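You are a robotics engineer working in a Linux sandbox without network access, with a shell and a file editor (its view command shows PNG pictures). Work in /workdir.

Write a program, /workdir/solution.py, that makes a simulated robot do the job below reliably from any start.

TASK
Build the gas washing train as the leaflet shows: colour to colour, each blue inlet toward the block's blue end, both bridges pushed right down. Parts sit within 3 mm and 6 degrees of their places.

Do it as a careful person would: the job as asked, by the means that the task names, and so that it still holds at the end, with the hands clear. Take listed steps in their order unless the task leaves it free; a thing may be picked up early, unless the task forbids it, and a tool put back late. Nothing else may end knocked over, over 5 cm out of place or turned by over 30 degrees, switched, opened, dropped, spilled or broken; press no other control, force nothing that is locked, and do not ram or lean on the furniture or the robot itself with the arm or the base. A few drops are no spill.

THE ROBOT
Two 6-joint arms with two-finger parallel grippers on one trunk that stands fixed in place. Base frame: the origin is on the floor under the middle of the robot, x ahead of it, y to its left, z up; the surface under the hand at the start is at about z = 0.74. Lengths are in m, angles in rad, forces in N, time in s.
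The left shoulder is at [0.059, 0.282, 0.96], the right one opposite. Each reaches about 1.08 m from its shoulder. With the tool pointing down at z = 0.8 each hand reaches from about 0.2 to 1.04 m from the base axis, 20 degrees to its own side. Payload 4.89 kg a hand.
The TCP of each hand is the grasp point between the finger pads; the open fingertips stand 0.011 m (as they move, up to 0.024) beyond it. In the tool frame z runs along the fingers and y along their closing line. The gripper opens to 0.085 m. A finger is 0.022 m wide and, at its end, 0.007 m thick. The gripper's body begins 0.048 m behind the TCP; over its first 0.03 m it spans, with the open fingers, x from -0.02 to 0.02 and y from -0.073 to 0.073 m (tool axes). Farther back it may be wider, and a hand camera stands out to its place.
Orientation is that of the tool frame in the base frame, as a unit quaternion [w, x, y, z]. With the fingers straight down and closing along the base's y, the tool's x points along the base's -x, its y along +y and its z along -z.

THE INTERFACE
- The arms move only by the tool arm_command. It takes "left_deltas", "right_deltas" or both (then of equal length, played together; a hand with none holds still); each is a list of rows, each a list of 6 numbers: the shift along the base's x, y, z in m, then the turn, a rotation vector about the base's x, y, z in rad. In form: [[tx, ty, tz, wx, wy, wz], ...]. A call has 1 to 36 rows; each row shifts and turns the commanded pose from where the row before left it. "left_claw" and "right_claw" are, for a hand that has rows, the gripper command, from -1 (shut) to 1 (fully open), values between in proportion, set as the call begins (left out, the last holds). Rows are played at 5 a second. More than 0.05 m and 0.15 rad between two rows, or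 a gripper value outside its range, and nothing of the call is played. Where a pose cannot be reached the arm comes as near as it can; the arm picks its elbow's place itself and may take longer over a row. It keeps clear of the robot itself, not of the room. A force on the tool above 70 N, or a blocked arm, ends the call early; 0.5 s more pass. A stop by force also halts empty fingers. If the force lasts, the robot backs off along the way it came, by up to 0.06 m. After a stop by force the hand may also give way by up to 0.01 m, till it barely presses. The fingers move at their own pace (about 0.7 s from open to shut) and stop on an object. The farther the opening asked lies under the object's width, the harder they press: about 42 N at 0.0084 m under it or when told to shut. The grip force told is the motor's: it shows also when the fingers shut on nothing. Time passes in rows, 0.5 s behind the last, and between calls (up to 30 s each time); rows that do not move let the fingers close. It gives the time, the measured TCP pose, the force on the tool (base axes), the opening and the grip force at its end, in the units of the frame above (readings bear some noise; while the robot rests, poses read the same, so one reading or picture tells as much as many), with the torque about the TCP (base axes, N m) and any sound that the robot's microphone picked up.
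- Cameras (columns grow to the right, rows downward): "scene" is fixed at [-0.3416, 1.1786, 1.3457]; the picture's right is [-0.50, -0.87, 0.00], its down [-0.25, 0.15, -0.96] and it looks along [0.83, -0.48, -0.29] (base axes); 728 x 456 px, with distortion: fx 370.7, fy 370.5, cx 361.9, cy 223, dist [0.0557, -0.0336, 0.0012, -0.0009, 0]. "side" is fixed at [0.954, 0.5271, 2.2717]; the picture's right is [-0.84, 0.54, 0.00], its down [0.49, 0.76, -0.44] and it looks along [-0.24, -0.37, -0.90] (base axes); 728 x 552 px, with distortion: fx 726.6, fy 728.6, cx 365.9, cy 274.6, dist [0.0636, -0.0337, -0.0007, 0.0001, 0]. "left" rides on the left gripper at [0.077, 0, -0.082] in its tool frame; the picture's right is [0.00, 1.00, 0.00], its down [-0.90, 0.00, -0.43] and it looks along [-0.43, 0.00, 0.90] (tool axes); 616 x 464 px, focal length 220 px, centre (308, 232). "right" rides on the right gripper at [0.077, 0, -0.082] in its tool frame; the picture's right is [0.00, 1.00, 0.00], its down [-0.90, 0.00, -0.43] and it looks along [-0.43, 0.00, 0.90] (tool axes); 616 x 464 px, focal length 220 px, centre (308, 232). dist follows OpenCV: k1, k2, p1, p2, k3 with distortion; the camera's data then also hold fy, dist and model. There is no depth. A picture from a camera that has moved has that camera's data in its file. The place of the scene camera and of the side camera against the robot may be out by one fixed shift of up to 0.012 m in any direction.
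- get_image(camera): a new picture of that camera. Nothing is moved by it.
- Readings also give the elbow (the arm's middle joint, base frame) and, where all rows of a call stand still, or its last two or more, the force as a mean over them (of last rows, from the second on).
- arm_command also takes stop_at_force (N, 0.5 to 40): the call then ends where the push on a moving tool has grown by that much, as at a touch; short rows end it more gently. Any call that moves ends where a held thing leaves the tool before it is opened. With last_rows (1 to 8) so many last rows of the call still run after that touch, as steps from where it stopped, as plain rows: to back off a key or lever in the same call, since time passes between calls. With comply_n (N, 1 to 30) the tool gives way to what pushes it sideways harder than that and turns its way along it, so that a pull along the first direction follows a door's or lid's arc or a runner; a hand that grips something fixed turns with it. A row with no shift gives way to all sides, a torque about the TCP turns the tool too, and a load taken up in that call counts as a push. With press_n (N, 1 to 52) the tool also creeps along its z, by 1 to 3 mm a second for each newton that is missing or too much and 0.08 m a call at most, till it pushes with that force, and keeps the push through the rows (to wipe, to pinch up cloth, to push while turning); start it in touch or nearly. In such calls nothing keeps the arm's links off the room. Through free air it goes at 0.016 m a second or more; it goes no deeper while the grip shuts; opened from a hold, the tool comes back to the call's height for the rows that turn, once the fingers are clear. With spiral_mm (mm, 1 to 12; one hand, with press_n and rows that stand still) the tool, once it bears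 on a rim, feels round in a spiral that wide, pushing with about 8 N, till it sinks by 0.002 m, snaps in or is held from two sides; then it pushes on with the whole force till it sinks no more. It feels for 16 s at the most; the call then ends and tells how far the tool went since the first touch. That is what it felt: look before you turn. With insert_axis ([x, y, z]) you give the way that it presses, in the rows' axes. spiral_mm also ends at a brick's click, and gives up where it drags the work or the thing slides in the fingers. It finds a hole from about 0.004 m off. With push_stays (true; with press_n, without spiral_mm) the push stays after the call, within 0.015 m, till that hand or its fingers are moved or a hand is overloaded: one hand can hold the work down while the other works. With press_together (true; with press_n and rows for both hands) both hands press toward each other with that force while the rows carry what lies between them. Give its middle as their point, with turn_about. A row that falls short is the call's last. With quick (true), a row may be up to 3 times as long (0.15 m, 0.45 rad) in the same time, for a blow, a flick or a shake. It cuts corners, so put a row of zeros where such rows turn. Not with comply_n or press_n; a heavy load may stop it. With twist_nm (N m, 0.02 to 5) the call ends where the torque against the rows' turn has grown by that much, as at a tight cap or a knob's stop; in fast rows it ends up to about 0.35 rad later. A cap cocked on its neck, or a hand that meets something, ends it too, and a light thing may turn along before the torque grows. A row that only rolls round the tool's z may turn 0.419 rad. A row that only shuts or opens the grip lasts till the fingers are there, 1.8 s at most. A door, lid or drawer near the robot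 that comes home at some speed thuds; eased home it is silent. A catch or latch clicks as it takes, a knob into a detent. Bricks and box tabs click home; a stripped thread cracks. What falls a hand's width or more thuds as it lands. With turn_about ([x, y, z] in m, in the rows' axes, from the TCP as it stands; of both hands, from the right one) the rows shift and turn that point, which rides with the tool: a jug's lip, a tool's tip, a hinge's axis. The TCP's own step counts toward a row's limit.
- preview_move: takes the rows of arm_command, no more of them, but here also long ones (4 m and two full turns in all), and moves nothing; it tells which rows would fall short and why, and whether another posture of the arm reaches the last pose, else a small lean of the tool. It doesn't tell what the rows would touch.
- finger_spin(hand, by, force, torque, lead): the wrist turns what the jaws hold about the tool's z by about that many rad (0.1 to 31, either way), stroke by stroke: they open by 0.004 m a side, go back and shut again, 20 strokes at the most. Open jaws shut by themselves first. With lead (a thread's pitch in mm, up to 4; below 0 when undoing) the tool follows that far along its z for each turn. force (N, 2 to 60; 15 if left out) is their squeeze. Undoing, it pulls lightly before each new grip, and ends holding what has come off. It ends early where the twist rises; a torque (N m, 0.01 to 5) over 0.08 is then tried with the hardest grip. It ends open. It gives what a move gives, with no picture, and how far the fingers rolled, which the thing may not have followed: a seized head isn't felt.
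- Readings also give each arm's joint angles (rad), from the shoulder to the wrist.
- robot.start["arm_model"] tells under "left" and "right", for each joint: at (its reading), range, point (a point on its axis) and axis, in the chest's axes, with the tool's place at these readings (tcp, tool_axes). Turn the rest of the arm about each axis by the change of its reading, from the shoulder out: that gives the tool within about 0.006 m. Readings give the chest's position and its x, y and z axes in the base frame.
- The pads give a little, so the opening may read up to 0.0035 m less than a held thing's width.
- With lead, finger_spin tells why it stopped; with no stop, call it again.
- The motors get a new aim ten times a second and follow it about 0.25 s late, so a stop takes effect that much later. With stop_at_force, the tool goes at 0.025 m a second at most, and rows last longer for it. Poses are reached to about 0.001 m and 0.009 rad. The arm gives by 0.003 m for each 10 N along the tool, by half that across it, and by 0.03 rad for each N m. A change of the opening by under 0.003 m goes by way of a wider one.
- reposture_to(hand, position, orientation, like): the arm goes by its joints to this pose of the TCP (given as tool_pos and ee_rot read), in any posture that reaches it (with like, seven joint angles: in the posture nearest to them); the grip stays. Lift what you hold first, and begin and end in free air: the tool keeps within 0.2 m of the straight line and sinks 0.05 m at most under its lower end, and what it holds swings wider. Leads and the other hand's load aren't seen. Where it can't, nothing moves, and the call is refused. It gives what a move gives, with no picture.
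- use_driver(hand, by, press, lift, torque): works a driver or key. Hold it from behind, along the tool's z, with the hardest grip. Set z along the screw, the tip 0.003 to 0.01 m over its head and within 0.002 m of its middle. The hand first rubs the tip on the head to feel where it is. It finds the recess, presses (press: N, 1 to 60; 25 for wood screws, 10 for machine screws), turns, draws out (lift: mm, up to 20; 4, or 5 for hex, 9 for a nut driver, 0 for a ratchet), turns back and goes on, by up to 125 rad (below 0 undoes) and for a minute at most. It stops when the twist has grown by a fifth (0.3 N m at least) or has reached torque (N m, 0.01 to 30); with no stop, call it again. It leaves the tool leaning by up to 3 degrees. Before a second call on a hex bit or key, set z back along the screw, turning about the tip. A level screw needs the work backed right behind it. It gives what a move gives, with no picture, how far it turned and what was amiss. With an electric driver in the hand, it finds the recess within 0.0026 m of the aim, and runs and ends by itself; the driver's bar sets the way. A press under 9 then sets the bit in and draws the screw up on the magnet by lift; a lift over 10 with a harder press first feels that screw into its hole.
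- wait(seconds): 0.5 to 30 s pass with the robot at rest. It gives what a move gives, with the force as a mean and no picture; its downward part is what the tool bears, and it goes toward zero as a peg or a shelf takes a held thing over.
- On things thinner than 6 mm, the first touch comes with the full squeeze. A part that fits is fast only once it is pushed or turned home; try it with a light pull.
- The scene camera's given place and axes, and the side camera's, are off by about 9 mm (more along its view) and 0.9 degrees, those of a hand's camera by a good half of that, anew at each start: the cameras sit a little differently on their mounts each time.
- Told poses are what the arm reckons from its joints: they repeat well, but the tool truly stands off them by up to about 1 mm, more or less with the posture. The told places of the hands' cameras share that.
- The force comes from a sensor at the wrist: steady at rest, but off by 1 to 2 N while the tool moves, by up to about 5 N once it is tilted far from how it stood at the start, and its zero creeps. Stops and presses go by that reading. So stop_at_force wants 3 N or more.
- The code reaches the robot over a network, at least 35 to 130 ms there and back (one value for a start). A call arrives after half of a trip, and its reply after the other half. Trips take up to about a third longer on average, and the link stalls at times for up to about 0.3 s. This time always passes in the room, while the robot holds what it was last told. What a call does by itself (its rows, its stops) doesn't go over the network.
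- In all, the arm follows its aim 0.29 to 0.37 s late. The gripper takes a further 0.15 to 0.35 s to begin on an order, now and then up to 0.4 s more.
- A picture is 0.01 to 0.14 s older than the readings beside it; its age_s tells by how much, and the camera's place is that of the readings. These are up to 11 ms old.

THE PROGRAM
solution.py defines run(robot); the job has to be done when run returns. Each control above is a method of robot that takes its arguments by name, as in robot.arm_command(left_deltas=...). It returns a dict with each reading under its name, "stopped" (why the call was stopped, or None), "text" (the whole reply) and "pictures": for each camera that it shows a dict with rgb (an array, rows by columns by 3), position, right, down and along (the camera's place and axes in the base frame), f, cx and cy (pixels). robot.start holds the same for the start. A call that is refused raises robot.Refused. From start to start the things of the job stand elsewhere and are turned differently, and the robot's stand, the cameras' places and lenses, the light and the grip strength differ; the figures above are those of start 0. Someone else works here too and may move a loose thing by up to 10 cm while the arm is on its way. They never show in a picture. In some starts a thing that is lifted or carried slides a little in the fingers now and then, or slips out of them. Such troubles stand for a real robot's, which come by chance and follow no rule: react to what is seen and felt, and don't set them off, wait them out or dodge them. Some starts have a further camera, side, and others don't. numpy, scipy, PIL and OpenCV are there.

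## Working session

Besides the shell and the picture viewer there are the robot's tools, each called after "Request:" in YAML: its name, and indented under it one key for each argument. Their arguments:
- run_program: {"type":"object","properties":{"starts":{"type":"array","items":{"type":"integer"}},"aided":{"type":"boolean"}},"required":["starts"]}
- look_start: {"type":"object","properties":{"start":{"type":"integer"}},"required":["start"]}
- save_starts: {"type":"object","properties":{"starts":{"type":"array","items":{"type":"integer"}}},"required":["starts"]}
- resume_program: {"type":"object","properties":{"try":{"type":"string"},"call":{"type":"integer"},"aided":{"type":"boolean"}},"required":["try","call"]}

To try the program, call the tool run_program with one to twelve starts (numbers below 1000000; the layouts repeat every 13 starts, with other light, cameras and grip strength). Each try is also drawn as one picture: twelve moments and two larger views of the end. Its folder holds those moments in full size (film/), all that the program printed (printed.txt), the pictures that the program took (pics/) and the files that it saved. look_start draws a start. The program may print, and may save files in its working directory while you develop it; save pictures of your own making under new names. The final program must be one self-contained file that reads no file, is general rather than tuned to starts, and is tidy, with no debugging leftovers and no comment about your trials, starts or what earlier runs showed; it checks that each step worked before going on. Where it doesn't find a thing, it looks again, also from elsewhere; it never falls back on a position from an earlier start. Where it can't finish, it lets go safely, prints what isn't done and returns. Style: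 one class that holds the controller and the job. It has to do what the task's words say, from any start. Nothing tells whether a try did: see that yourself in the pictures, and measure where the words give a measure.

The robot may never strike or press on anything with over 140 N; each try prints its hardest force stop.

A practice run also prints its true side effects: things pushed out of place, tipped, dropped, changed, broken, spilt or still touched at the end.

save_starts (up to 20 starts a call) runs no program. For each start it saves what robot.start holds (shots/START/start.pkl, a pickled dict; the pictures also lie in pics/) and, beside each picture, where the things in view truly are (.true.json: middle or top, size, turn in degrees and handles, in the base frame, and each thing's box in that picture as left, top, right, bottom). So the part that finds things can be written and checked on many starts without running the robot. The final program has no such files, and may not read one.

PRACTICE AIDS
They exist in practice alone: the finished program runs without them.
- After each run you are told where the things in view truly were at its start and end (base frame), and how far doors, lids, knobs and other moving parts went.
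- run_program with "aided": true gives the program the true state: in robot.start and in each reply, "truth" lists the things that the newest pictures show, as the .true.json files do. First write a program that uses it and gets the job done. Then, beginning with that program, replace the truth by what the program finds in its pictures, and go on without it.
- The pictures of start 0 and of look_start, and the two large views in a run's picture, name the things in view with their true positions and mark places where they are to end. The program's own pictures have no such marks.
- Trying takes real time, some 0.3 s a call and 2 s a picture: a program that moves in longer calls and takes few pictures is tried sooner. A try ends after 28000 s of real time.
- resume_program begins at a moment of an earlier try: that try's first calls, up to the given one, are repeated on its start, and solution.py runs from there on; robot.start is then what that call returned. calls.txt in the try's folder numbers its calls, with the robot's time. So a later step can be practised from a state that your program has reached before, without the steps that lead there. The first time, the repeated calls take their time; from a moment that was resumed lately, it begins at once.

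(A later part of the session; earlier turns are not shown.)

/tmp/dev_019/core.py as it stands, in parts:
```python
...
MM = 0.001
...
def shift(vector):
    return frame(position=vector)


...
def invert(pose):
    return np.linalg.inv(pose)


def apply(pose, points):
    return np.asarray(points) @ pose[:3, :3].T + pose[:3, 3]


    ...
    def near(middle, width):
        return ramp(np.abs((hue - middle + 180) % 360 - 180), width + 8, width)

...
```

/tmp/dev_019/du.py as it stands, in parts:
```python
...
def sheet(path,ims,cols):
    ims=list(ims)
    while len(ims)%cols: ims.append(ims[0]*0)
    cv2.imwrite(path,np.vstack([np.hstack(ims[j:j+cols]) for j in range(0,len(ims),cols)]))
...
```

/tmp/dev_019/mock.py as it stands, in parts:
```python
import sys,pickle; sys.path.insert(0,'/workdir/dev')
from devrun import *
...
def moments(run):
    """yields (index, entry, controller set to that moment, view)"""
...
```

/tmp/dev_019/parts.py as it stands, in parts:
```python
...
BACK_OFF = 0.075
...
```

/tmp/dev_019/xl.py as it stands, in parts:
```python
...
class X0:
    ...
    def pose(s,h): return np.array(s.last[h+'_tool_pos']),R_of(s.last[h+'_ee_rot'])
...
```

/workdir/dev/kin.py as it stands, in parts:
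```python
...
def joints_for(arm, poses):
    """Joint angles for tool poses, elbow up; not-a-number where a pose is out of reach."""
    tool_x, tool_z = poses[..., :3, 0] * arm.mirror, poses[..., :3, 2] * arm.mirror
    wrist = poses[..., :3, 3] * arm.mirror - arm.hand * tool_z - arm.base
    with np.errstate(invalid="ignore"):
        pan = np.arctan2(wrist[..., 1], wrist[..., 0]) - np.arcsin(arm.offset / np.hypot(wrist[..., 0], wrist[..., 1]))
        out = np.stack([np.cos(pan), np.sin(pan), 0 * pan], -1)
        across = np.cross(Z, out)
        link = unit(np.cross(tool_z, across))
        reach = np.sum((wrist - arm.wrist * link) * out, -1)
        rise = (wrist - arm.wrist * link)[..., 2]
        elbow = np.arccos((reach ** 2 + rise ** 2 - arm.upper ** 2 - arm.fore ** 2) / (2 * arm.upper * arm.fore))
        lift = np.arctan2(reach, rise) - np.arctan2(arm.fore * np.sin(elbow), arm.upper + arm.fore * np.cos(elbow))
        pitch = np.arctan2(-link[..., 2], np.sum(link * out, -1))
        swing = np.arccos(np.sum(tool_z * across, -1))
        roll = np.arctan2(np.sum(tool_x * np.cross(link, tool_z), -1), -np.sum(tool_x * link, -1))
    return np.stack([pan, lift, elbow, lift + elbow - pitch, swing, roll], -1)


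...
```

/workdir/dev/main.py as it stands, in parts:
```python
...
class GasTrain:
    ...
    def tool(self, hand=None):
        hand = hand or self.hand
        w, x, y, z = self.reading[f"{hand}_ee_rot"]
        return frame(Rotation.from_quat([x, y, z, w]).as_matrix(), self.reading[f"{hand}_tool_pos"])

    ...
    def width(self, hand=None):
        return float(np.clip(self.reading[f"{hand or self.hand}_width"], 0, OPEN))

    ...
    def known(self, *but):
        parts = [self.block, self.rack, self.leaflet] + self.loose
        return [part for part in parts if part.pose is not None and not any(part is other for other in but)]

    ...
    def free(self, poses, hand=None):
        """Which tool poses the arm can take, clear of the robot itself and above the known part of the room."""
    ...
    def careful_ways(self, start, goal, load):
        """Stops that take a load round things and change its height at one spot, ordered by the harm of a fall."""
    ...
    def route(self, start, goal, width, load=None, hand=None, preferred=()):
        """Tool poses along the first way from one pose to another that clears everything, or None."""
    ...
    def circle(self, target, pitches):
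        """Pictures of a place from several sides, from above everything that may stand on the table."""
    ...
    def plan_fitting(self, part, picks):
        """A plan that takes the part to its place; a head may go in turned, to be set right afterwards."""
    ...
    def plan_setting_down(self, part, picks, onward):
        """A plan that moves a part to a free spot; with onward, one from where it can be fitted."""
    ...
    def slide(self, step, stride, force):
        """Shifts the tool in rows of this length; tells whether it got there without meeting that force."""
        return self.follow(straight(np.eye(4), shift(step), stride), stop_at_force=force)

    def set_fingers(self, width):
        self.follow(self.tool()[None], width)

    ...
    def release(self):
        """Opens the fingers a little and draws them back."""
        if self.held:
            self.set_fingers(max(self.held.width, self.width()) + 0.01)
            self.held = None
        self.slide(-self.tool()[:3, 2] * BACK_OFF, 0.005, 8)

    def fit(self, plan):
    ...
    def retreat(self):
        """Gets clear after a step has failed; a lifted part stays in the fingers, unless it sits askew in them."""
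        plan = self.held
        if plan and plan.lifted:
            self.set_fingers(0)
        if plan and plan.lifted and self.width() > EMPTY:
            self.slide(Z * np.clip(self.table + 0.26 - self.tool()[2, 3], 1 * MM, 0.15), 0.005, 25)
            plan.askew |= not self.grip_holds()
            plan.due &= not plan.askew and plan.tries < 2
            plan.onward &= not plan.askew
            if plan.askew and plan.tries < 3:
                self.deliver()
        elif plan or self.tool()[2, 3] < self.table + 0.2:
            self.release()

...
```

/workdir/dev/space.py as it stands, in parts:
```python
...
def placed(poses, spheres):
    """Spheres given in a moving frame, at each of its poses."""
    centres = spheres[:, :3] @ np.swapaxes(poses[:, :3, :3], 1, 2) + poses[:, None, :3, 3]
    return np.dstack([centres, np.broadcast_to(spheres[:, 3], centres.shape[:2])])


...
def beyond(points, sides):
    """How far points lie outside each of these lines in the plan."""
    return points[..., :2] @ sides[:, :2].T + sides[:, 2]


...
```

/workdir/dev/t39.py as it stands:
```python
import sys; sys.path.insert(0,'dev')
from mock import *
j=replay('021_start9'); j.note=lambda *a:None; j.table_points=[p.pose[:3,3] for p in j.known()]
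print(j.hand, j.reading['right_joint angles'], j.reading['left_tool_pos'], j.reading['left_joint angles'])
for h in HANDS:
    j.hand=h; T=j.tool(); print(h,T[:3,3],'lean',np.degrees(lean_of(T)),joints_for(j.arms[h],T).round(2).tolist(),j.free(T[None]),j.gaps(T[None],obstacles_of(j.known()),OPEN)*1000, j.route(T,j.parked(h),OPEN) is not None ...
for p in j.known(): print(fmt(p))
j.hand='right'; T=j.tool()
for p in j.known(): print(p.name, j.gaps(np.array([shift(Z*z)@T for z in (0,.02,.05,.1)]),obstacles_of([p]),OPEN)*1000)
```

```bash
cd /workdir && cat > /tmp/e5.py <<'EOF'
import sys; sys.path.insert(0,'/workdir/dev'); from ed import *
sub('kin','''        elbow = np.arccos((reach ** 2 + rise ** 2 - arm.upper ** 2 - arm.fore ** 2) / (2 * arm.upper * arm.fore))
''','''        stretch = (reach ** 2 + rise ** 2 - arm.upper ** 2 - arm.fore ** 2) / (2 * arm.upper * arm.fore)
        elbow = np.arccos(np.minimum(stretch, 1))
''')
sub('kin','''    """Joint angles for tool poses, elbow up; not-a-number where a pose is out of reach."""''',
'''    """Joint angles for tool poses, elbow up; the arm is straight where a pose is too far, not-a-number where too near."""''')
sub('main','''    def set_fingers(self, width):''','''    def withdraw(self, step, force):
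        """Shifts the tool away from its work, beyond the first few centimetres only as far as the arm is free."""
        steps = np.linspace(0, 1, 11)[1:, None] * step
        allowed = self.free(np.array([shift(part) @ self.tool() for part in steps])) | (np.linalg.norm(steps, axis=1) < 0.031)
        self.slide(steps[np.cumprod(allowed).sum() - 1], 0.005, force)

    def set_fingers(self, width):''')
sub('main','''        self.slide(-self.tool()[:3, 2] * BACK_OFF, 0.005, 8)
''','''        self.withdraw(-self.tool()[:3, 2] * BACK_OFF, 8)
''')
sub('main','''            self.slide(Z * np.clip(self.table + 0.26 - self.tool()[2, 3], 1 * MM, 0.15), 0.005, 25)
''','''            self.withdraw(Z * np.clip(self.table + 0.26 - self.tool()[2, 3], 1 * MM, 0.15), 25)
''')
sub('main','for part in steps])) |','for way in steps])) |'); sub('main','np.array([shift(part) @ self.tool() for way','np.array([shift(way) @ self.tool() for way')
EOF
python3 /tmp/e5.py; python3 dev/t39.py | head -3; cat > dev/t41.py <<'EOF'
# plan view of the carry path at a logged DELIVER moment: t41.py RUN:pic ...
import sys; sys.path.insert(0,'dev')
from mock import *
from du import sheet
ims=[]
for a in sys.argv[1:]:
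    run,ks=a.split(':'); ks=list(map(int,ks.split(',')))
    for i,e,j in moments(run):
        if i not in ks: continue
        j.note=lambda *a:None; j.table_points=[p.pose[:3,3] for p in j.known()]
        h=j.held; p=h.part; p.pose=j.tool()@h.grip
        pl=h.due and j.plan_fitting(p,[h]) or h.onward and j.plan_setting_down(p,[h],True) or j.plan_setting_down(p,[h],False)
        g=shift(Z*pl.entry)@pl.goal@invert(pl.grip); t=time.process_time()
        P=j.route(j.tool(),g,j.width(),pl,preferred=j.careful_ways(j.tool(),g,pl)); t=time.process_time()-t
        im=np.full((400,400,3),255,np.uint8); c=(j.block.pose+j.rack.pose)[:2,3]/2; px=lambda q:np.round((np.asarray(q)[...,:2]-c)*(500,-500)+200).astype(np.int32)
        G=np.dstack(np.meshgrid(np.arange(400),np.arange(400))); im[beyond((G-200)/(500,-500)+c,j.sides).max(2)<0]=(235,220,200)
        for q in j.known(p):
            for b in q.solids: cv2.polylines(im,[cv2.convexHull(px(apply(q.pose,b.points)))],True,(90,90,90),1)
        S=placed(P@pl.grip,p.skin); b=S[...,2].min(1)-j.table
        for s,z in zip(S,b): cv2.circle(im,px(s[:,:2].mean(0)).tolist(),3,(0,int(max(255-z*2000,0)),int(min(z*2000,255))),-1)
        cv2.putText(im,'%s:%d %s n%d %.0f/%.0f %.0fs'%(run[9:],i,p.name,len(P),b.mean()*1000,b.max()*1000,t),(3,15),0,.45,(0,0,0),1); ims.append(im)
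        if i==max(ks): break
sheet('v/a.png',ims,3)
EOF
grep -h DELIVER runs/021_start4/notes.txt runs/021_start0/notes.txt runs/021_start5/notes.txt| cut -c1-30 | tr '\n' ' '
```

```text
right [-0.461, -0.534, 0.0, 1.909, 1.379, 1.571, -0.461] [0.7218, -0.1085, 1.067] [0.518, 1.119, 0.0, 0.019, 1.131, 1.583, 1.904]
left [ 0.7 -0.1  1.1] lean 0.8264485721918954 [0.52, 1.13, 0.0, 1.12, 1.58, 1.91] [False] [30.] True
right [ 0.4 -0.4  1.2] lean 0.25623396045215885 [-0.46, -0.53, 1.91, 1.38, 1.57, -0.46] [ True] [30.] True
[34 p17 t102] DELIVER 1.571 [5 [53 p24 t141] DELIVER 0.2618 [ [70 p30 t178] DELIVER 0.7854 [ [34 p17 t98] DELIVER 1.571 [54 [51 p23 t135] DELIVER 0.5236 [ [68 p29 t169] DELIVER 0.7854 [ [73 p29 t181] DELIVER None [ 7 [102 p41 t270] DELIVER 1.047 [ [121 p48 t317] DELIVER None [7 [138 p53 t363] DELIVER 2.094 [ [181 p68 t458] DELIVER 1.571 [ [42 p21 t117] DELIVER -1.571 [ [59 p27 t156] DELIVER -2.88 [  [76 p33 t193] DELIVER -1.833 [ [81 p33 t207] DELIVER None [ 3 [111 p45 t305] DELIVER -0.5236 [130 p52 t347] DELIVER -5.44e- [175 p68 t442] DELIVER -0.7854 [220 p84 t552] DELIVER None [  [252 p96 t638] DELIVER -1.258e [279 p106 t697] DELIVER 3.142  [303 p114 t756] DELIVER 3.142  [335 p126 t845] DELIVER None [ [352 p131 t899] DELIVER -3.597 
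```

```bash
cd /workdir && python3 dev/t41.py 021_start4:17,24,30 021_start0:53,68 021_start5:52,68,106,114
```

```text
(no output)
```

View /workdir/v/a.png

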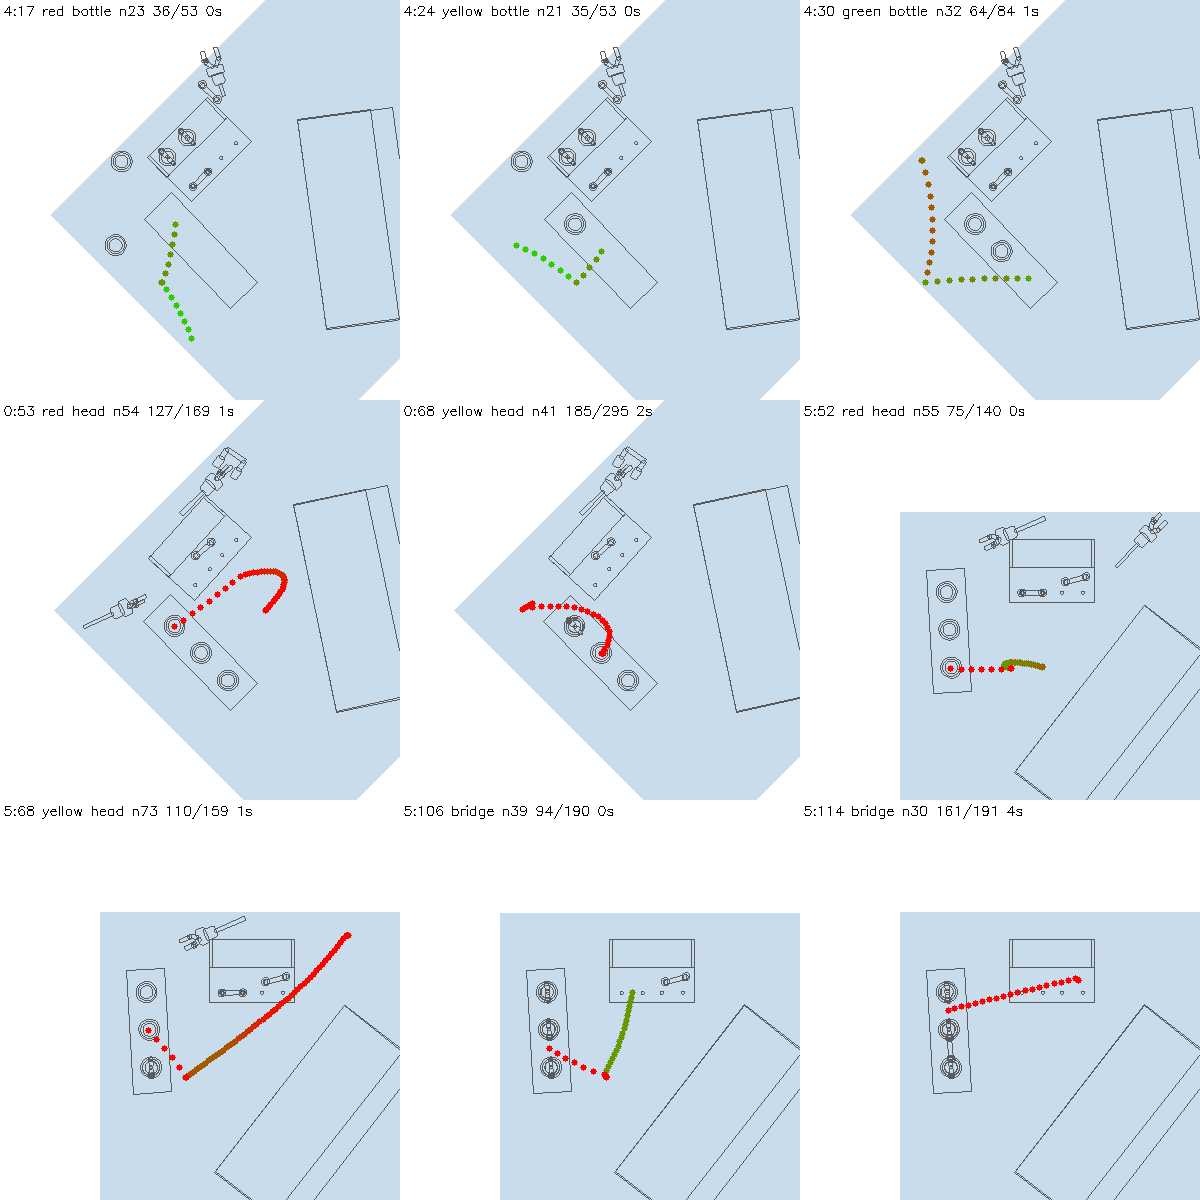

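```bash
cd /workdir; ls dev; wc -l dev/core.py dev/kin.py dev/parts.py dev/search.py dev/space.py dev/main.py; cat dev/build.py; ls runs | tail -20
```

```text
__pycache__
build.py
core.py
devrun.py
du.py
ed.py
fin.py
final_020.py.txt
kin.py
main.py
mock.py
models0.py
mont.py
n.sh
parts.py
search.py
space.py
sumup.py
t1.py
t10.py
t11.py
t12.py
t13.py
t14.py
t15.py
t16.py
t17.py
t18.py
t19.py
t2.py
t20.py
t21.py
t22.py
t23.py
t24.py
t25.py
t26.py
t27.py
t28.py
t29.py
t3.py
t30.py
t31.py
t32.py
t33.py
t34.py
t35.py
t36.py
t37.py
t38.py
t39.py
t4.py
t40.py
t41.py
t5.py
t6.py
t7.py
t8.py
t9.py
truth.py
x_drop.py
x_fault.py
x_prev.py
xl.py
   310 dev/core.py
    64 dev/kin.py
   108 dev/parts.py
   204 dev/search.py
   226 dev/space.py
   996 dev/main.py
  1908 total
"""dev/build.py [dev]: writes solution.py, either the single-file program or a frozen copy with logging."""
import ast,re,sys
names=['core','kin','parts','search','space','main']
src={n:open(f'/workdir/dev/{n}.py').read() for n in names}
head='''"""Builds the gas washing train: bottles into the block, heads onto the bottles, bridges onto the heads.

Every thing is a small model of convex pieces. Its pose is found by fitting the model's outline to pictures of
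the hand cameras; grips and ways are chosen against the same models, and each step is measured afterwards.
"""
import functools
import itertools
from types import SimpleNamespace as Record

import cv2
import numpy as np
from scipy import ndimage
from scipy.spatial import ConvexHull
from scipy.spatial.transform import Rotation
'''
titles={'core':'Poses, shapes and edge fitting','kin':'Arm kinematics','parts':'Models of the things','search':'Searching pictures','space':'Gripper shape, clearance and grips','main':'The robot and the job'}
body=''
for n in names:
    t=re.sub(r'^(import|from) .*\n','',src[n],flags=re.M).strip('\n')
    body+=f'\n\n# {titles[n]}\n\n'+('\n' if t.startswith(('def ','class ')) else '')+t+'\n'
text=head+body
if 'dev' in sys.argv:
    d=re.sub(r'^(from main import \*|import main)\n','',open('/workdir/dev/devrun.py').read(),flags=re.M).replace('main.PATIENCE','PATIENCE')
    text+='\n'+d+'\ndef run(robot): develop(robot)\n'+''.join(open(a).read() for a in sys.argv[2:])
else:
    lines=text.split('\n'); drop=set()
    for node in ast.walk(ast.parse(text)):
        if isinstance(node,ast.Expr) and isinstance(node.value,ast.Call) and getattr(node.value.func,'attr','')=='note': drop|=set(range(node.lineno-1,node.end_lineno))
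        if isinstance(node,ast.FunctionDef) and node.name=='note': drop|=set(range(node.lineno-1,node.end_lineno+1))
    text='\n'.join(l for i,l in enumerate(lines) if i not in drop)
compile(text,'solution.py','exec')
open('/workdir/solution.py','w').write(text); print(len(text.split('\n')),'lines; longest',max(map(len,text.split('\n'))))
019_start0
019_start1
019_start2
019_start3
019_start4
019_start5
019_start6
019_start7
020_start108
020_start111
020_start113
020_start116
021_start0
021_start11
021_start2
021_start4
021_start5
021_start6
021_start7
021_start9
```

```bash
cd /workdir; sed -n 1,520p dev/main.py
```

```text
from scipy.spatial import ConvexHull
from space import *

HANDS = ("left", "right")


class GasTrain:
    """The controller and the job. A step that fails raises RuntimeError; the job then looks again and goes on."""

    def __init__(self, robot):
        self.robot, self.reading = robot, robot.start
        chest = np.array(robot.start["chest position"])
        self.arms = {hand: arm_of(robot.start["arm_model"][hand], chest) for hand in HANDS}
        self.trims = {hand: np.eye(4) for hand in HANDS}
        self.gains = {hand: [] for hand in HANDS}
        self.calibrated = set()
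        self.hand = "right"
        self.table = TABLE
        self.held = None
        self.views = [self.view_of(hand, robot.start["pictures"][hand]) for hand in HANDS]
        self.room_points = [point for hand in HANDS for point in
                            (self.shoulder(hand), self.tool(hand)[:3, 3], self.parked(hand)[:3, 3])]
        self.block, self.rack, self.leaflet = block_model(), rack_model(), leaflet_model()
        self.bottles = [bottle_model(colour) for colour in COLOURS]
        self.heads = [head_model(colour) for colour in COLOURS]
        self.bridges = [bridge_model(), bridge_model()]
        self.loose = self.bottles + self.heads + self.bridges
        for part in self.loose:
            part.handles, part.failed, part.adjusted, part.checked, part.lost = handles_of(part), [], 0, False, False
        self.barred = {hand: np.zeros((0, 6)) for hand in HANDS}
        self.table_points, self.doubts, self.sides = [], [], np.zeros((0, 3))
        self.chance = np.random.default_rng(0)

    def note(self, *words):
        pass

    # Readings and pictures

    def tool(self, hand=None):
        hand = hand or self.hand
        w, x, y, z = self.reading[f"{hand}_ee_rot"]
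        return frame(Rotation.from_quat([x, y, z, w]).as_matrix(), self.reading[f"{hand}_tool_pos"])

    def shoulder(self, hand=None):
        arm = self.arms[hand or self.hand]
        return arm.base * arm.mirror

    def width(self, hand=None):
        return float(np.clip(self.reading[f"{hand or self.hand}_width"], 0, OPEN))

    def view_of(self, hand, picture):
        self.gains[hand].append(white_gains(picture["rgb"]))
        view = new_view(picture, self.trims[hand], np.median(self.gains[hand][:10], axis=0))
        fingers = placed(self.tool(hand)[None], np.vstack([finger_spheres(self.width(hand)), PALM]))[0]
        mask_out(view, fingers, 1 * MM if hand in self.calibrated else 7 * MM)
        return view

    def picture(self):
        view = self.view_of(self.hand, self.robot.get_image(camera=self.hand)["pictures"][self.hand])
        view.tool = view.told @ invert(CAMERA_MOUNT)
        if self.held:
            self.held.part.pose = view.tool @ self.held.grip
        self.views = self.views[-15:] + [view]
        return view

    def known(self, *but):
        parts = [self.block, self.rack, self.leaflet] + self.loose
        return [part for part in parts if part.pose is not None and not any(part is other for other in but)]

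    def holds(self, part):
        return self.held is not None and self.held.part is part

    # Room to move

    def parked(self, hand):
        return frame(tool_down(0), self.shoulder(hand) + (0.3, 0, 0.2))

    def in_room(self, skeleton, spheres):
        """Which postures keep near the things and the robot, and off what may stand beside the table.

        A side of the table that faces away from the robot counts as a wall. Where the table runs on out of sight,
        the arm goes no farther along beside it than the things stand."""
        things = np.array(self.table_points + [part.pose[:3, 3] for part in self.known()]).reshape(-1, 3)
        hull = ConvexHull(np.vstack([self.room_points, things])[:, :2]).equations
        good = np.all(beyond(skeleton[:, [3, 5]], hull).max(2) < (0.2, 0.1), axis=1)
        outside = beyond(spheres, self.sides) + spheres[..., 3:] > -4 * MM
        walls = np.all(beyond(np.array([self.shoulder(hand) for hand in HANDS]), self.sides) < 0, axis=0)
        good &= ~outside[..., walls].any((1, 2))
        if len(self.sides) == 3:
            onward = -self.sides[:, :2].sum(0)
            too_far = spheres[..., :2] @ onward + spheres[..., 3] > (things[:, :2] @ onward).max() + 0.07
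            good &= ~np.any(too_far & outside.any(2), axis=1)
        return good

    def free(self, poses, hand=None):
        """Which tool poses the arm can take, clear of the robot itself and above the known part of the room."""
        hand = hand or self.hand
        arm, other = self.arms[hand], HANDS[hand == "left"]
        joints = joints_for(arm, poses)
        good = np.all((joints > arm.limits[:, 0] + 0.04) & (joints < arm.limits[:, 1] - 0.04), axis=1)
        good &= (joints[:, 2] > 0.25) & (joints[:, 4] > 0.27) & (joints[:, 4] < 2.53)
        good &= np.abs(joints[:, None] - self.barred[hand]).max(2).min(1, initial=1) > 0.1
        good &= (np.hypot(*(poses[:, :2, 3] - self.shoulder(hand)[:2]).T) > 0.2) | (poses[:, 2, 3] < arm.base[2] + 0.02)
        poses, skeleton = poses[good], arm_shape(arm, joints[good])[1]
        links, body, fingers = link_spheres(skeleton), placed(poses, GRIPPER_BODY), placed(poses, FINGER_SPAN)
        column = np.array([[np.r_[self.shoulder(hand) - Z * drop, 0.075] for drop in (0, 0.06, 0.12, 0.18)]])
        waiting = (self.tool(other) if hand == self.hand else self.parked(other))[None]
        neighbour = np.hstack([link_spheres(arm_shape(self.arms[other], joints_for(self.arms[other], waiting))[1]),
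                               placed(waiting, np.vstack([GRIPPER_BODY, FINGER_SPAN]))])
        own = np.min([gaps_between(np.hstack([body, fingers, links[:, 15:]]), links[:, :8]) - 0.04,
                      gaps_between(np.hstack([body, fingers]), column) - 0.04,
                      gaps_between(body[:, 5:], links[:, 8:16]) - 0.015,
                      gaps_between(np.hstack([body[:, 4:], fingers, links[:, 10:]]), neighbour[:, 10:]) - 0.03], axis=0)
        at_trunk = (np.hypot(*skeleton[:, 4, :2].T) < 0.25) & (skeleton[:, 4, 2] < arm.base[2] - 0.08)
        good[good] = (own > 0) & ~at_trunk & self.in_room(skeleton, np.hstack([links[:, 8:], body, fingers]))
        return good

    def gaps(self, poses, obstacles, width, hand=None, load=None):
        """The least gap between the arm, with its gripper and load, and the obstacles or the table at each pose."""
        arm = self.arms[hand or self.hand]
        links = link_spheres(arm_shape(arm, joints_for(arm, poses))[1])
        carried = [placed(poses @ load.grip, load.part.skin)] if load else []
        return clearance(np.hstack([placed(poses, gripper_spheres(width)), links[:, 8:]] + carried), obstacles, self.table)

    def plain_ways(self, start, goal, load, hand):
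        """Stops for going straight, or up, across and down; the lowest way first."""
        def raised(pose, height, inward):
            toward = unit((self.shoulder(hand) - pose[:3, 3]) * (1, 1, 0))
            return shift(Z * max(height - pose[2, 3], 0) + toward * inward) @ pose

        yield np.array([start, goal])
        low = min(start[2, 3], goal[2, 3])
        ways = itertools.product((0.025, 0.05, 0.075, 0.1, 0.125, 0.16, 0.21, 0.28, 0.36), (0, 0.05, 0.12, -0.08))
        for rise, inward in sorted(ways, key=lambda way: way[0] + abs(way[1]) * (2 if load else 0.5)):
            yield np.array([start, raised(start, low + rise, inward), raised(goal, low + rise, inward), goal])

    def careful_ways(self, start, goal, load):
        """Stops that take a load round things and change its height at one spot, ordered by the harm of a fall."""
        def level(pose, height, aside=0 * Z):
            return shift(Z * (height - pose[2, 3]) + aside) @ pose

        def gaps_at(points):
            spheres = np.pad(points.reshape(-1, 1, 3), ((0, 0), (0, 0), (0, 1)))
            return clearance(spheres, obstacles, far=0.06).reshape(points.shape[:-1])

        obstacles, back = obstacles_of(self.known(load.part)), (start - goal)[:3, 3] * (1, 1, 0)
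        spots = np.vstack([ring(14) * radius for radius in (0.08, 0.12, 0.18)]
                          + [0 * Z, back / 2 + ring(14) * 0.16, back + ring(8) * 0.09])
        ways = np.array([[start, level(start, first), level(goal, first, spot), level(goal, last, spot), level(goal, last), goal]
                         for first in start[2, 3] + np.array([0.005, 0.03, 0.06, 0.1, 0.14]) for spot in spots
                         for last in {goal[2, 3] + 0.01, goal[2, 3] + 0.04, max(first, goal[2, 3] + 0.04)}])
        for stop in (2, 3):
            ways = ways[self.free(ways[:, stop])]
            ways = ways[self.gaps(ways[:, stop], obstacles, load.width, load=load) > 0.012]
        skins = placed(ways.reshape(-1, 4, 4) @ load.grip, load.part.skin[::5])
        lows = np.c_[skins[..., :2].mean(1), skins[..., 2].min(1)].reshape(-1, 6, 3)
        lows = np.linspace(lows[:, :-1], lows[:, 1:], 9, axis=2)
        crowded = ramp(gaps_at(lows * (1, 1, 0) + Z * (self.table + 8 * MM)), 0.06, 0.02)
        exposed = ramp(beyond(lows, self.sides).max(3, initial=-1), -0.13, -0.03)
        harms = (lows[..., 2] - self.table + 0.03) * (1 + 3 * crowded + 3 * exposed) + 10 * ramp(gaps_at(lows), 0.012, 0)
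        lengths = np.maximum(np.linalg.norm(np.diff(ways[..., :3, 3], axis=1), axis=2),
                             0.3 * np.abs(np.diff(joints_for(self.arms[self.hand], ways), axis=1)).max(2))
        return ways[np.argsort(np.sum(harms.mean(2) * lengths, axis=1))[:200]]

    def route(self, start, goal, width, load=None, hand=None, preferred=()):
        """Tool poses along the first way from one pose to another that clears everything, or None."""
        hand = hand or self.hand
        arm = self.arms[hand]
        obstacles = obstacles_of(self.known(load.part if load else None))
        carried = np.vstack([FINGER_SPAN, GRIPPER_BODY, *(placed(load.grip[None], load.part.skin[::5]) if load else [])])
        headroom, stride = (CARRY_HEIGHT, 0.025) if load else (TRAVEL_HEIGHT, 0.036)
        for stops in itertools.chain(preferred, self.plain_ways(start, goal, load, hand)):
            joints = joints_for(arm, stops)
            if not np.isfinite(joints).all():
                continue
            legs = [sweep(arm, a, b, 0.012) for a, b in zip(joints, joints[1:])]
            poses = np.vstack(legs)
            run = np.r_[0, np.cumsum(np.linalg.norm(step_between(poses[:-1], poses[1:]) * STEP_SCALE, axis=1))]
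            bottoms = placed(poses, carried) @ (0, 0, 1, -1) - self.table
            aside = np.min([np.hypot(*(poses - end)[:, :2, 3].T) for end in (start, goal)], axis=0)
            if np.any(bottoms.min(1) < np.minimum(aside - 0.04, headroom)) or not self.free(poses, hand)[run > 0.03].all():
                continue
            gaps = self.gaps(poses, obstacles, width, hand, load)
            if len(legs) > 1:
                run = np.clip(run, run[len(legs[0]) * 2 // 3], run[-len(legs[-1]) * 2 // 3]) + 0.3 * run
            wanted = np.minimum(gaps[0] + 0.08 * (run - run[0]), gaps[-1] + 0.08 * (run[-1] - run))
            if np.all(gaps >= np.minimum(wanted - 2 * MM, 0.02)):
                legs = [sweep(arm, a, b, stride) for a, b in zip(joints, joints[1:]) if np.abs(a - b).max() > 1e-6]
                return np.vstack([start[None]] + legs)
        return None

    # Moves

    def follow(self, poses, width=None, **options):
        """Plays the steps between the poses; tells whether the move ran to its end."""
        rows = step_between(poses[:-1], poses[1:]).tolist() + [[0.0] * 6]
        if width is not None:
            options[f"{self.hand}_claw"] = float(np.clip(2 * width / OPEN - 1, -1, 1))
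        for first in range(0, len(rows), 36):
            self.reading = self.robot.arm_command(**{f"{self.hand}_deltas": rows[first:first + 36]}, **options)
            if self.reading["stopped"]:
                return False
        return True

    def travel(self, goal, width=None):
        preferred = self.careful_ways(self.tool(), goal, self.held) if self.held else ()
        poses = self.route(self.tool(), goal, max(self.width(), width or 0), self.held, preferred=preferred)
        if poses is None:
            raise RuntimeError("no free way for the arm")
        stopped = not self.follow(poses, width)
        misses = np.linalg.norm(step_between(self.tool(), poses) * STEP_SCALE, axis=1)
        if stopped and self.held and self.width() < self.held.width - 4 * MM:
            raise RuntimeError(f"the {self.held.part.name} has left the fingers")
        if stopped or misses[-1] > 0.008:
            self.barred[self.hand] = np.vstack([self.barred[self.hand], joints_for(self.arms[self.hand], goal)])
            back = poses[np.argmin(misses)::-1][:4]
            self.follow(np.vstack([straight(self.tool(), back[0], 0.03), back[1:]]))
            raise RuntimeError("the arm did not arrive")

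    def park(self):
        self.travel(self.parked(self.hand))

    def use(self, hand):
        """Makes this the working hand; the other one waits beside its shoulder."""
        if hand != self.hand:
            self.park()
            self.hand = hand
        if hand not in self.calibrated:
            self.calibrate()

    # Looking

    def viewpoint(self, target, rotation, distance):
        camera = rotation @ CAMERA_MOUNT[:3, :3]
        return frame(camera, target - camera[:, 2] * distance) @ invert(CAMERA_MOUNT)

    def circle(self, target, pitches):
        """Pictures of a place from several sides, from above everything that may stand on the table."""
        views = []
        outward = (target - self.shoulder()) * (1, 1, 0)
        target = target - outward + unit(outward) * np.clip(np.linalg.norm(outward), 0.36, 0.72)
        yaws = np.arctan2(outward[1], outward[0]) + np.linspace(-2.2, 2.2, len(pitches))
        joints = joints_for(self.arms[self.hand], self.tool())
        poses = []
        for yaw, pitch in zip(yaws, pitches):
            options = np.array([self.viewpoint(target, tool_down(yaw, pitch + extra), 0.3) for extra in (0, 0.15, -0.15, 0.3)])
            along = options[:, :3, :3] @ CAMERA_MOUNT[:3, 2]
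            options[:, :3, 3] += along * ((self.table + SURVEY_HEIGHT - options[:, 2, 3]) / along[:, 2])[:, None]
            if self.held:
                options = np.vstack([options @ shift(Y * aside) for aside in (0.17, -0.17)])
            poses += list(options[self.free(options)][:1])
        rolls = joints_for(self.arms[self.hand], np.array(poses).reshape(-1, 4, 4))[:, 5]
        if len(poses) and abs(rolls[-1] - joints[5]) < abs(rolls[0] - joints[5]):
            poses.reverse()
        for pose in poses:
            if self.route(self.tool(), pose, self.width() if self.held else OPEN, self.held) is None:
                continue
            self.travel(pose, None if self.held else OPEN)
            views.append(self.picture())
            if self.held:
                mask_out(views[-1], placed(self.held.part.pose[None], self.held.part.skin)[0], 5 * MM)
< truncated lines 262-274 >
...+ 6 * np.linalg.norm(eye - target)
                          for eye in eyes])
        sights = unit(eyes - target)
        costs += 2 * ramp(np.abs(sights @ part.pose[:3, 2]), 0.8, 1)
        costs += 1.5 * ramp(np.abs(sights @ part.pose[:3, 1]), 0.35, 0) * (part.kind == "bridge")
        while np.isfinite(costs).any():
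            index = np.argmin(costs + 0.25 * np.abs(joints_for(arm, poses) - joints_for(arm, self.tool())).max(1))
            costs[index] = np.inf
            if self.route(self.tool(), poses[index], self.width()) is not None:
                self.travel(poses[index])
                yield self.picture()
                costs += 3 * ramp(sights @ sights[index], 0.7, 0.95)

    def find_standing(self, part, views, near, reach, slack=None):
        """Searches the views for the block, the rack or the leaflet; tells whether it is there."""
        trials = [moved(part, guess, slack) for guess in
                  standing_guesses(part, views, np.maximum(near - reach, (0.1, -np.inf, 0)), near + reach)]
        for trial in trials:
            trial.pose[2, 3] = self.table
            refine([trial], views, self.known(part), (7, 4, 2, 1.5))
        best = max(trials, key=lambda trial: trial.support * (trial.samples > 100), default=None)
        self.note("standing", best)
        if best is None or best.samples <= 100 or best.support < part.needs:
            return False
        part.pose = upright(np.r_[best.pose[:2, 3], self.table], yaw_of(best.pose))
        return True

    def fitted(self, part, guess, views, reaches=(4, 2.5, 1.5, 1.5)):
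        """The part's pose that suits the views best near a guess, with .support 0 if it cannot lie there."""
        others = self.known(part)
        trial = moved(part, guess, np.r_[ANY_POSE[:5], FREE * (part.kind != "bottle")])
        if tilt_of(guess) < 0.06 and (part.kind == "bottle" or any(near_pose(guess, seat) for seat in self.seats(part))):
            trial = moved(part, upright(guess[:3, 3], yaw_of(guess)), part.settled)
        refine([trial], views, others, reaches)
        if part.kind != "head" and tilt_of(trial.pose) > 0.9:
            flipped = moved(trial, trial.pose @ frame(turn(X * np.pi), 2 * part.anchor * Z))
            refine([flipped], views, others, reaches[1:])
            for option in (trial, flipped) if part.kind == "bridge" else ():
                bow = placed(option.pose[None], np.pad(part.solids[4].skin, ((0, 0), (0, 1))))
                option.support -= 0.2 * ramp(clearance(bow, obstacles_of(others), self.table)[0], 2 * MM, 10 * MM)
            trial = max(trial, flipped, key=lambda option: option.support)
        sunk = clearance(placed(trial.pose[None], part.skin), [], self.table)[0] < -4 * MM
        off_table = np.any(beyond(apply(trial.pose, part.anchor), self.sides) > 0.03)
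        if sunk or off_table or trial.samples < 20 or tilt_of(trial.pose) > 2.2:
            trial.support = 0.0
        return trial

    def find_loose(self, parts, views, near, reach):
        """Searches the views round a place for these parts; those that are not there lose their pose."""
        earlier = [part.pose for part in parts]
        for part in parts:
            part.pose = None
        volume = tone_volume(views, self.known(), np.r_[near[:2] - reach, self.table + 2 * MM],
                             np.r_[near[:2] + reach, self.table + 0.175])
        for part, before in zip(parts, earlier):
            guesses = [pose for pose in [before] + self.seats(part) if pose is not None]
            if part.kind == "bottle":
                guesses += upright_guesses(part, volume, self.table, 2)
            elif part.kind == "head":
                guesses += upright_guesses(part, volume, self.table + 0.1, 1)
                guesses += upright_guesses(part, volume, self.table + (SOCKET_FLOOR + BOTTLE_TOP) * MM, 1)
            guesses += tumbled_guesses(part, volume, self.table, 6 if part.kind == "head" else 12)
            trials = [self.fitted(part, guess, views) for guess in guesses]
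            trials = [trial for trial in trials if trial.support > part.needs and self.apart(trial, self.known())]
            if part.kind == "bridge" and all(bridge.pose is None for bridge in self.bridges):
                trials = [trial for trial in trials if any(self.apart(trial, [other]) for other in trials)] or trials
            best = max(trials, key=lambda trial: trial.support * min(trial.samples / 150, 1) ** 0.3, default=None)
            part.pose, part.checked, part.lost = best and best.pose, False, False
            self.note("found", best or part)

    def apart(self, part, others):
        """Whether none of the part's coloured pieces lies inside an opaque piece of another thing."""
        spots = apply(part.pose, [body.centre for body in part.solids if body.tone == part.tone] or [part.anchor])
        thin = [body for other in others for body in other.solids if body.clear or body.radius < 12 * MM]
        return clearance(np.pad(spots, ((0, 0), (0, 1)))[None], obstacles_of(others, thin))[0] > 3 * MM

    def bundle(self, views, parts):
        """Fits the camera's mount and the poses of these things to the views, all together."""
        parts = [part for part in parts if part.pose is not None and not self.holds(part)]
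        trials = [moved(part, part.pose, (5 * MM,) * 3 + (0.05,) * 3) for part in parts]
        for trial in trials:
            if trial.kind in ("block", "rack", "bottle") and tilt_of(trial.pose) < 0.02:
                trial.slack = np.array([FREE, FREE, 0.3 * MM * (trial.kind != "block"), 0, 0, FREE * (trial.kind != "bottle")])
        refine(trials, views, self.known(*parts), (4, 3, 2, 1.5, 1.5), self.trims[self.hand])
        for part, trial in zip(parts, trials):
            if trial.support > part.needs:
                part.pose = trial.pose
        self.note("bundled", step_between(np.eye(4), self.trims[self.hand]) * 1000, [round(float(t.support), 2) for t in trials])

    def calibrate(self):
        """Finds how the camera really sits on the hand, from the block seen from several sides."""
        middle = self.block.pose[:3, 3] + Z * BLOCK_TOP * MM
        views = self.circle(middle, (0.2, -0.15, 0.2, -0.15, 0.2))
        views += self.circle(middle + unit((self.shoulder() - middle) * (1, 1, 0)) * 0.18, (0, 0.1, 0))
        trial, trim = moved(self.block, self.block.pose, (FREE, FREE, FREE, 0, 0, FREE)), self.trims[self.hand]
        refine([trial], views, self.known(self.block), (12, 8, 5, 3, 2, 1.5), trim)
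        if abs(trial.pose[2, 3] - self.table) < 8 * MM:
            trial.pose[2, 3], trial.slack[2] = self.table, 0
        refine([trial], views, self.known(self.block), (4, 2, 1.5, 1.5), trim)
        self.note("calibrated", trial, step_between(np.eye(4), trim) * 1000, len(views))
        if trial.support < 0.75 or len(views) < 3:
            trim[:] = np.eye(4)
            raise RuntimeError("the block is not where it was seen")
        self.block.pose, self.table = trial.pose, trial.pose[2, 3]
        self.calibrated.add(self.hand)
        self.bundle(views, self.known(self.leaflet))

    def find_block(self):
        """Looks for the block with both hands, if need be turning them and moving them to other places."""
        rough = (FREE, FREE, 0.01, 0.02, 0.02, FREE)
        for yaw in (None, 0.0, -1.2, 1.2, -2.4, 2.4):
            for hand in HANDS[::-1]:
                self.hand = hand
                pose = frame(tool_down(yaw or 0), np.r_[self.tool()[:2, 3], self.table + SURVEY_HEIGHT + 0.06])
                if yaw is not None and self.route(self.tool(), pose, OPEN) is not None:
                    self.travel(pose)
                view = self.picture()
                if self.find_standing(self.block, [view], view.told[:3, 3], 0.75, rough):
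                    return
        raise RuntimeError("the block is not to be seen")

    def survey(self):
        """Finds everything afresh, from above the block and the rack and, if parts are missing, from elsewhere."""
        self.views, before = [], self.block.pose
        train = [part for part in self.loose if self.entered(part) and not self.holds(part)]
        if self.hand in self.calibrated:
            self.circle(self.block.pose[:3, 3], (0.1, 0, 0.1, 0))
        if not self.views or not self.find_standing(self.block, self.views, self.block.pose[:3, 3], 0.3):
            self.calibrated.clear()
            self.find_block()
            self.views = []
            hand = min(HANDS, key=lambda hand: np.linalg.norm(self.shoulder(hand) - self.block.pose[:3, 3]))
            self.hand = HANDS[hand == "left"]
            self.use(hand)
        for part in train:
            part.pose = self.block.pose @ invert(before) @ part.pose
        middle = self.block.pose[:3, 3]
        found = self.find_standing(self.rack, self.views, middle, 0.6)
        if len(self.sides) < 3:
            self.sides = table_sides(self.views, np.array([part.pose[:3, 3] for part in self.known()]), self.table)
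            self.note("sides", self.sides.ravel() * 1000)
        if found:
            self.circle(self.rack.pose[:3, 3] + Z * 0.03, (0, 0, 0, 0))
            self.find_standing(self.rack, self.views, self.rack.pose[:3, 3], 0.15)
            middle = (middle + self.rack.pose[:3, 3]) / 2
        self.find_standing(self.leaflet, self.views, middle, 0.8)
        self.bundle(self.views, [self.block, self.rack])
        sought = [part for part in self.loose if not self.holds(part) and (part.lost or not self.entered(part))]
        last_seen = [part.pose for part in sought]
        self.find_loose(sought, self.views, middle, 0.55)
        self.bundle(self.views, self.known(self.leaflet))
        places = [pose[:3, 3] for part, pose in zip(sought, last_seen) if part.pose is None and pose is not None]
        for place in places + list(middle + ring(4) * 0.2):
            missing = [part for part in self.loose if part.pose is None]
            if missing:
                views = self.circle(np.r_[place[:2], self.table], (0.1, 0, 0.1, 0))
                self.find_loose(missing, views or self.views, place, 0.35)
        self.table_points += [part.pose[:3, 3] for part in self.known()]

    def doubt(self, part, view):
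        """Gives up the step for a thing that is not seen in its place, unless a fresh look has just confirmed it."""
        sighting = np.r_[part.pose[:3, 3] / (3 * MM), view.told[:3, 3] / 0.03]
        if all(np.abs(sighting - earlier).max() > 1 for earlier in self.doubts):
            self.doubts.append(sighting)
            raise RuntimeError(f"the {part.name} has moved")

    def align(self, views):
        """Measures the block anew in these views, and moves what stands in it along."""
        block = self.block
        trial = moved(block, block.pose, (0.5 * MM, 0.5 * MM, 0.1 * MM, 0, 0, 0.004))
        refine([trial], views, self.known(block), (3, 2, 1.5))
        self.note("   block", trial)
        if trial.samples > 50 and trial.support < 0.35:
            self.doubt(block, views[-1])
        change = trial.pose @ invert(block.pose)
        for part in [block] + [part for part in self.loose if self.entered(part) and not self.holds(part)]:
            part.pose = change @ part.pose

    def confirm(self, views, near, *but):
        """Makes sure that the things round a place are still where they were."""
        for part in self.known(self.leaflet, *but):
            if np.linalg.norm(part.pose[:3, 3] - near) < 0.35 and not self.entered(part):
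                trial = moved(part, part.pose, (2 * MM,) * 3 + (0.02,) * 3)
                refine([trial], views, self.known(part), (3, 2, 1.5))
                if trial.samples > (14 if part.kind == "bottle" else 50) and trial.support < 0.25:
                    self.note("moved", trial)
                    self.doubt(part, views[-1])

    def inspect(self, part):
        """Measures a part from close by, with more pictures and a search if it is not plain to see; checks its neighbours."""
        if part.pose is None:
            raise RuntimeError(f"the {part.name} is not to be seen")
        looks, views, before = self.close_ups(part), [], part.pose
        for count in (1 if part.kind == "bottle" and tilt_of(part.pose) < 0.05 else 2, 2):
            views += itertools.islice(looks, count)
            if self.entered(part):
                self.align(views)
            best = self.fitted(part, part.pose, views, (7, 4, 2.5, 1.5, 1.5))
            self.note("measure", best)
            if best.support > part.needs + 0.1:
                part.pose = best.pose
                break
        else:
            self.find_loose([part], views, apply(before, part.anchor), 0.14)
        if part.pose is None:
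            part.pose, part.lost = before, True
            raise RuntimeError(f"the {part.name} is not where it was")
        part.checked = True
        self.confirm(views, part.pose[:3, 3], part)

    # Where the parts belong

    def pairs(self):
        """The neighbouring heads that are on their bottles."""
        return [pair for pair in zip(self.heads, self.heads[1:]) if all(map(self.entered, pair))]

    def seats(self, part):
        """The poses in which a part is in its place; a bridge has one for each pair of heads."""
        if part.kind == "bridge":
            return [span(first.pose[:3, 3], second.pose[:3, 3], BRIDGE_SEAT * MM) for first, second in self.pairs()]
        height = SOCKET_FLOOR + BOTTLE_TOP * (part.kind == "head")
        return [self.block.pose @ shift(np.array([(COLOURS.index(part.colour) - 1) * PITCH, 0, height]) * MM)]

    def seat(self, part):
        """The place that a part is in or, failing that, the first one that is vacant."""
        seats = self.seats(part)
        if part.kind == "bridge":
            other = self.bridges[part is self.bridges[0]]
            seats = [seat for seat in seats if not near_pose(other.pose, seat)]
        return min(seats, key=lambda seat: not near_pose(part.pose, seat), default=None)

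    def entered(self, part):
        return hasattr(part, "entries") and part.pose is not None and near_pose(part.pose, self.seat(part))

    def hosts(self, part):
        """The loose parts that a part goes into or onto."""
        if part.kind == "bridge":
            return min(self.pairs(), key=lambda pair: sum(np.sum((head.pose - part.pose)[:2, 3] ** 2) for head in pair))
        return [bottle for bottle in self.bottles if part.kind == "head" and bottle.colour == part.colour]

    def covered(self, part):
        return any(host is part for other in self.loose if self.entered(other) for host in self.hosts(other))

    def errors(self, part):
        """How far a part is off its place: sideways, in height, in tilt and in its turn."""
        offset = invert(self.seat(part)) @ part.pose
        period = {"bottle": 1e-6, "head": 2 * np.pi, "bridge": np.pi}[part.kind]
```

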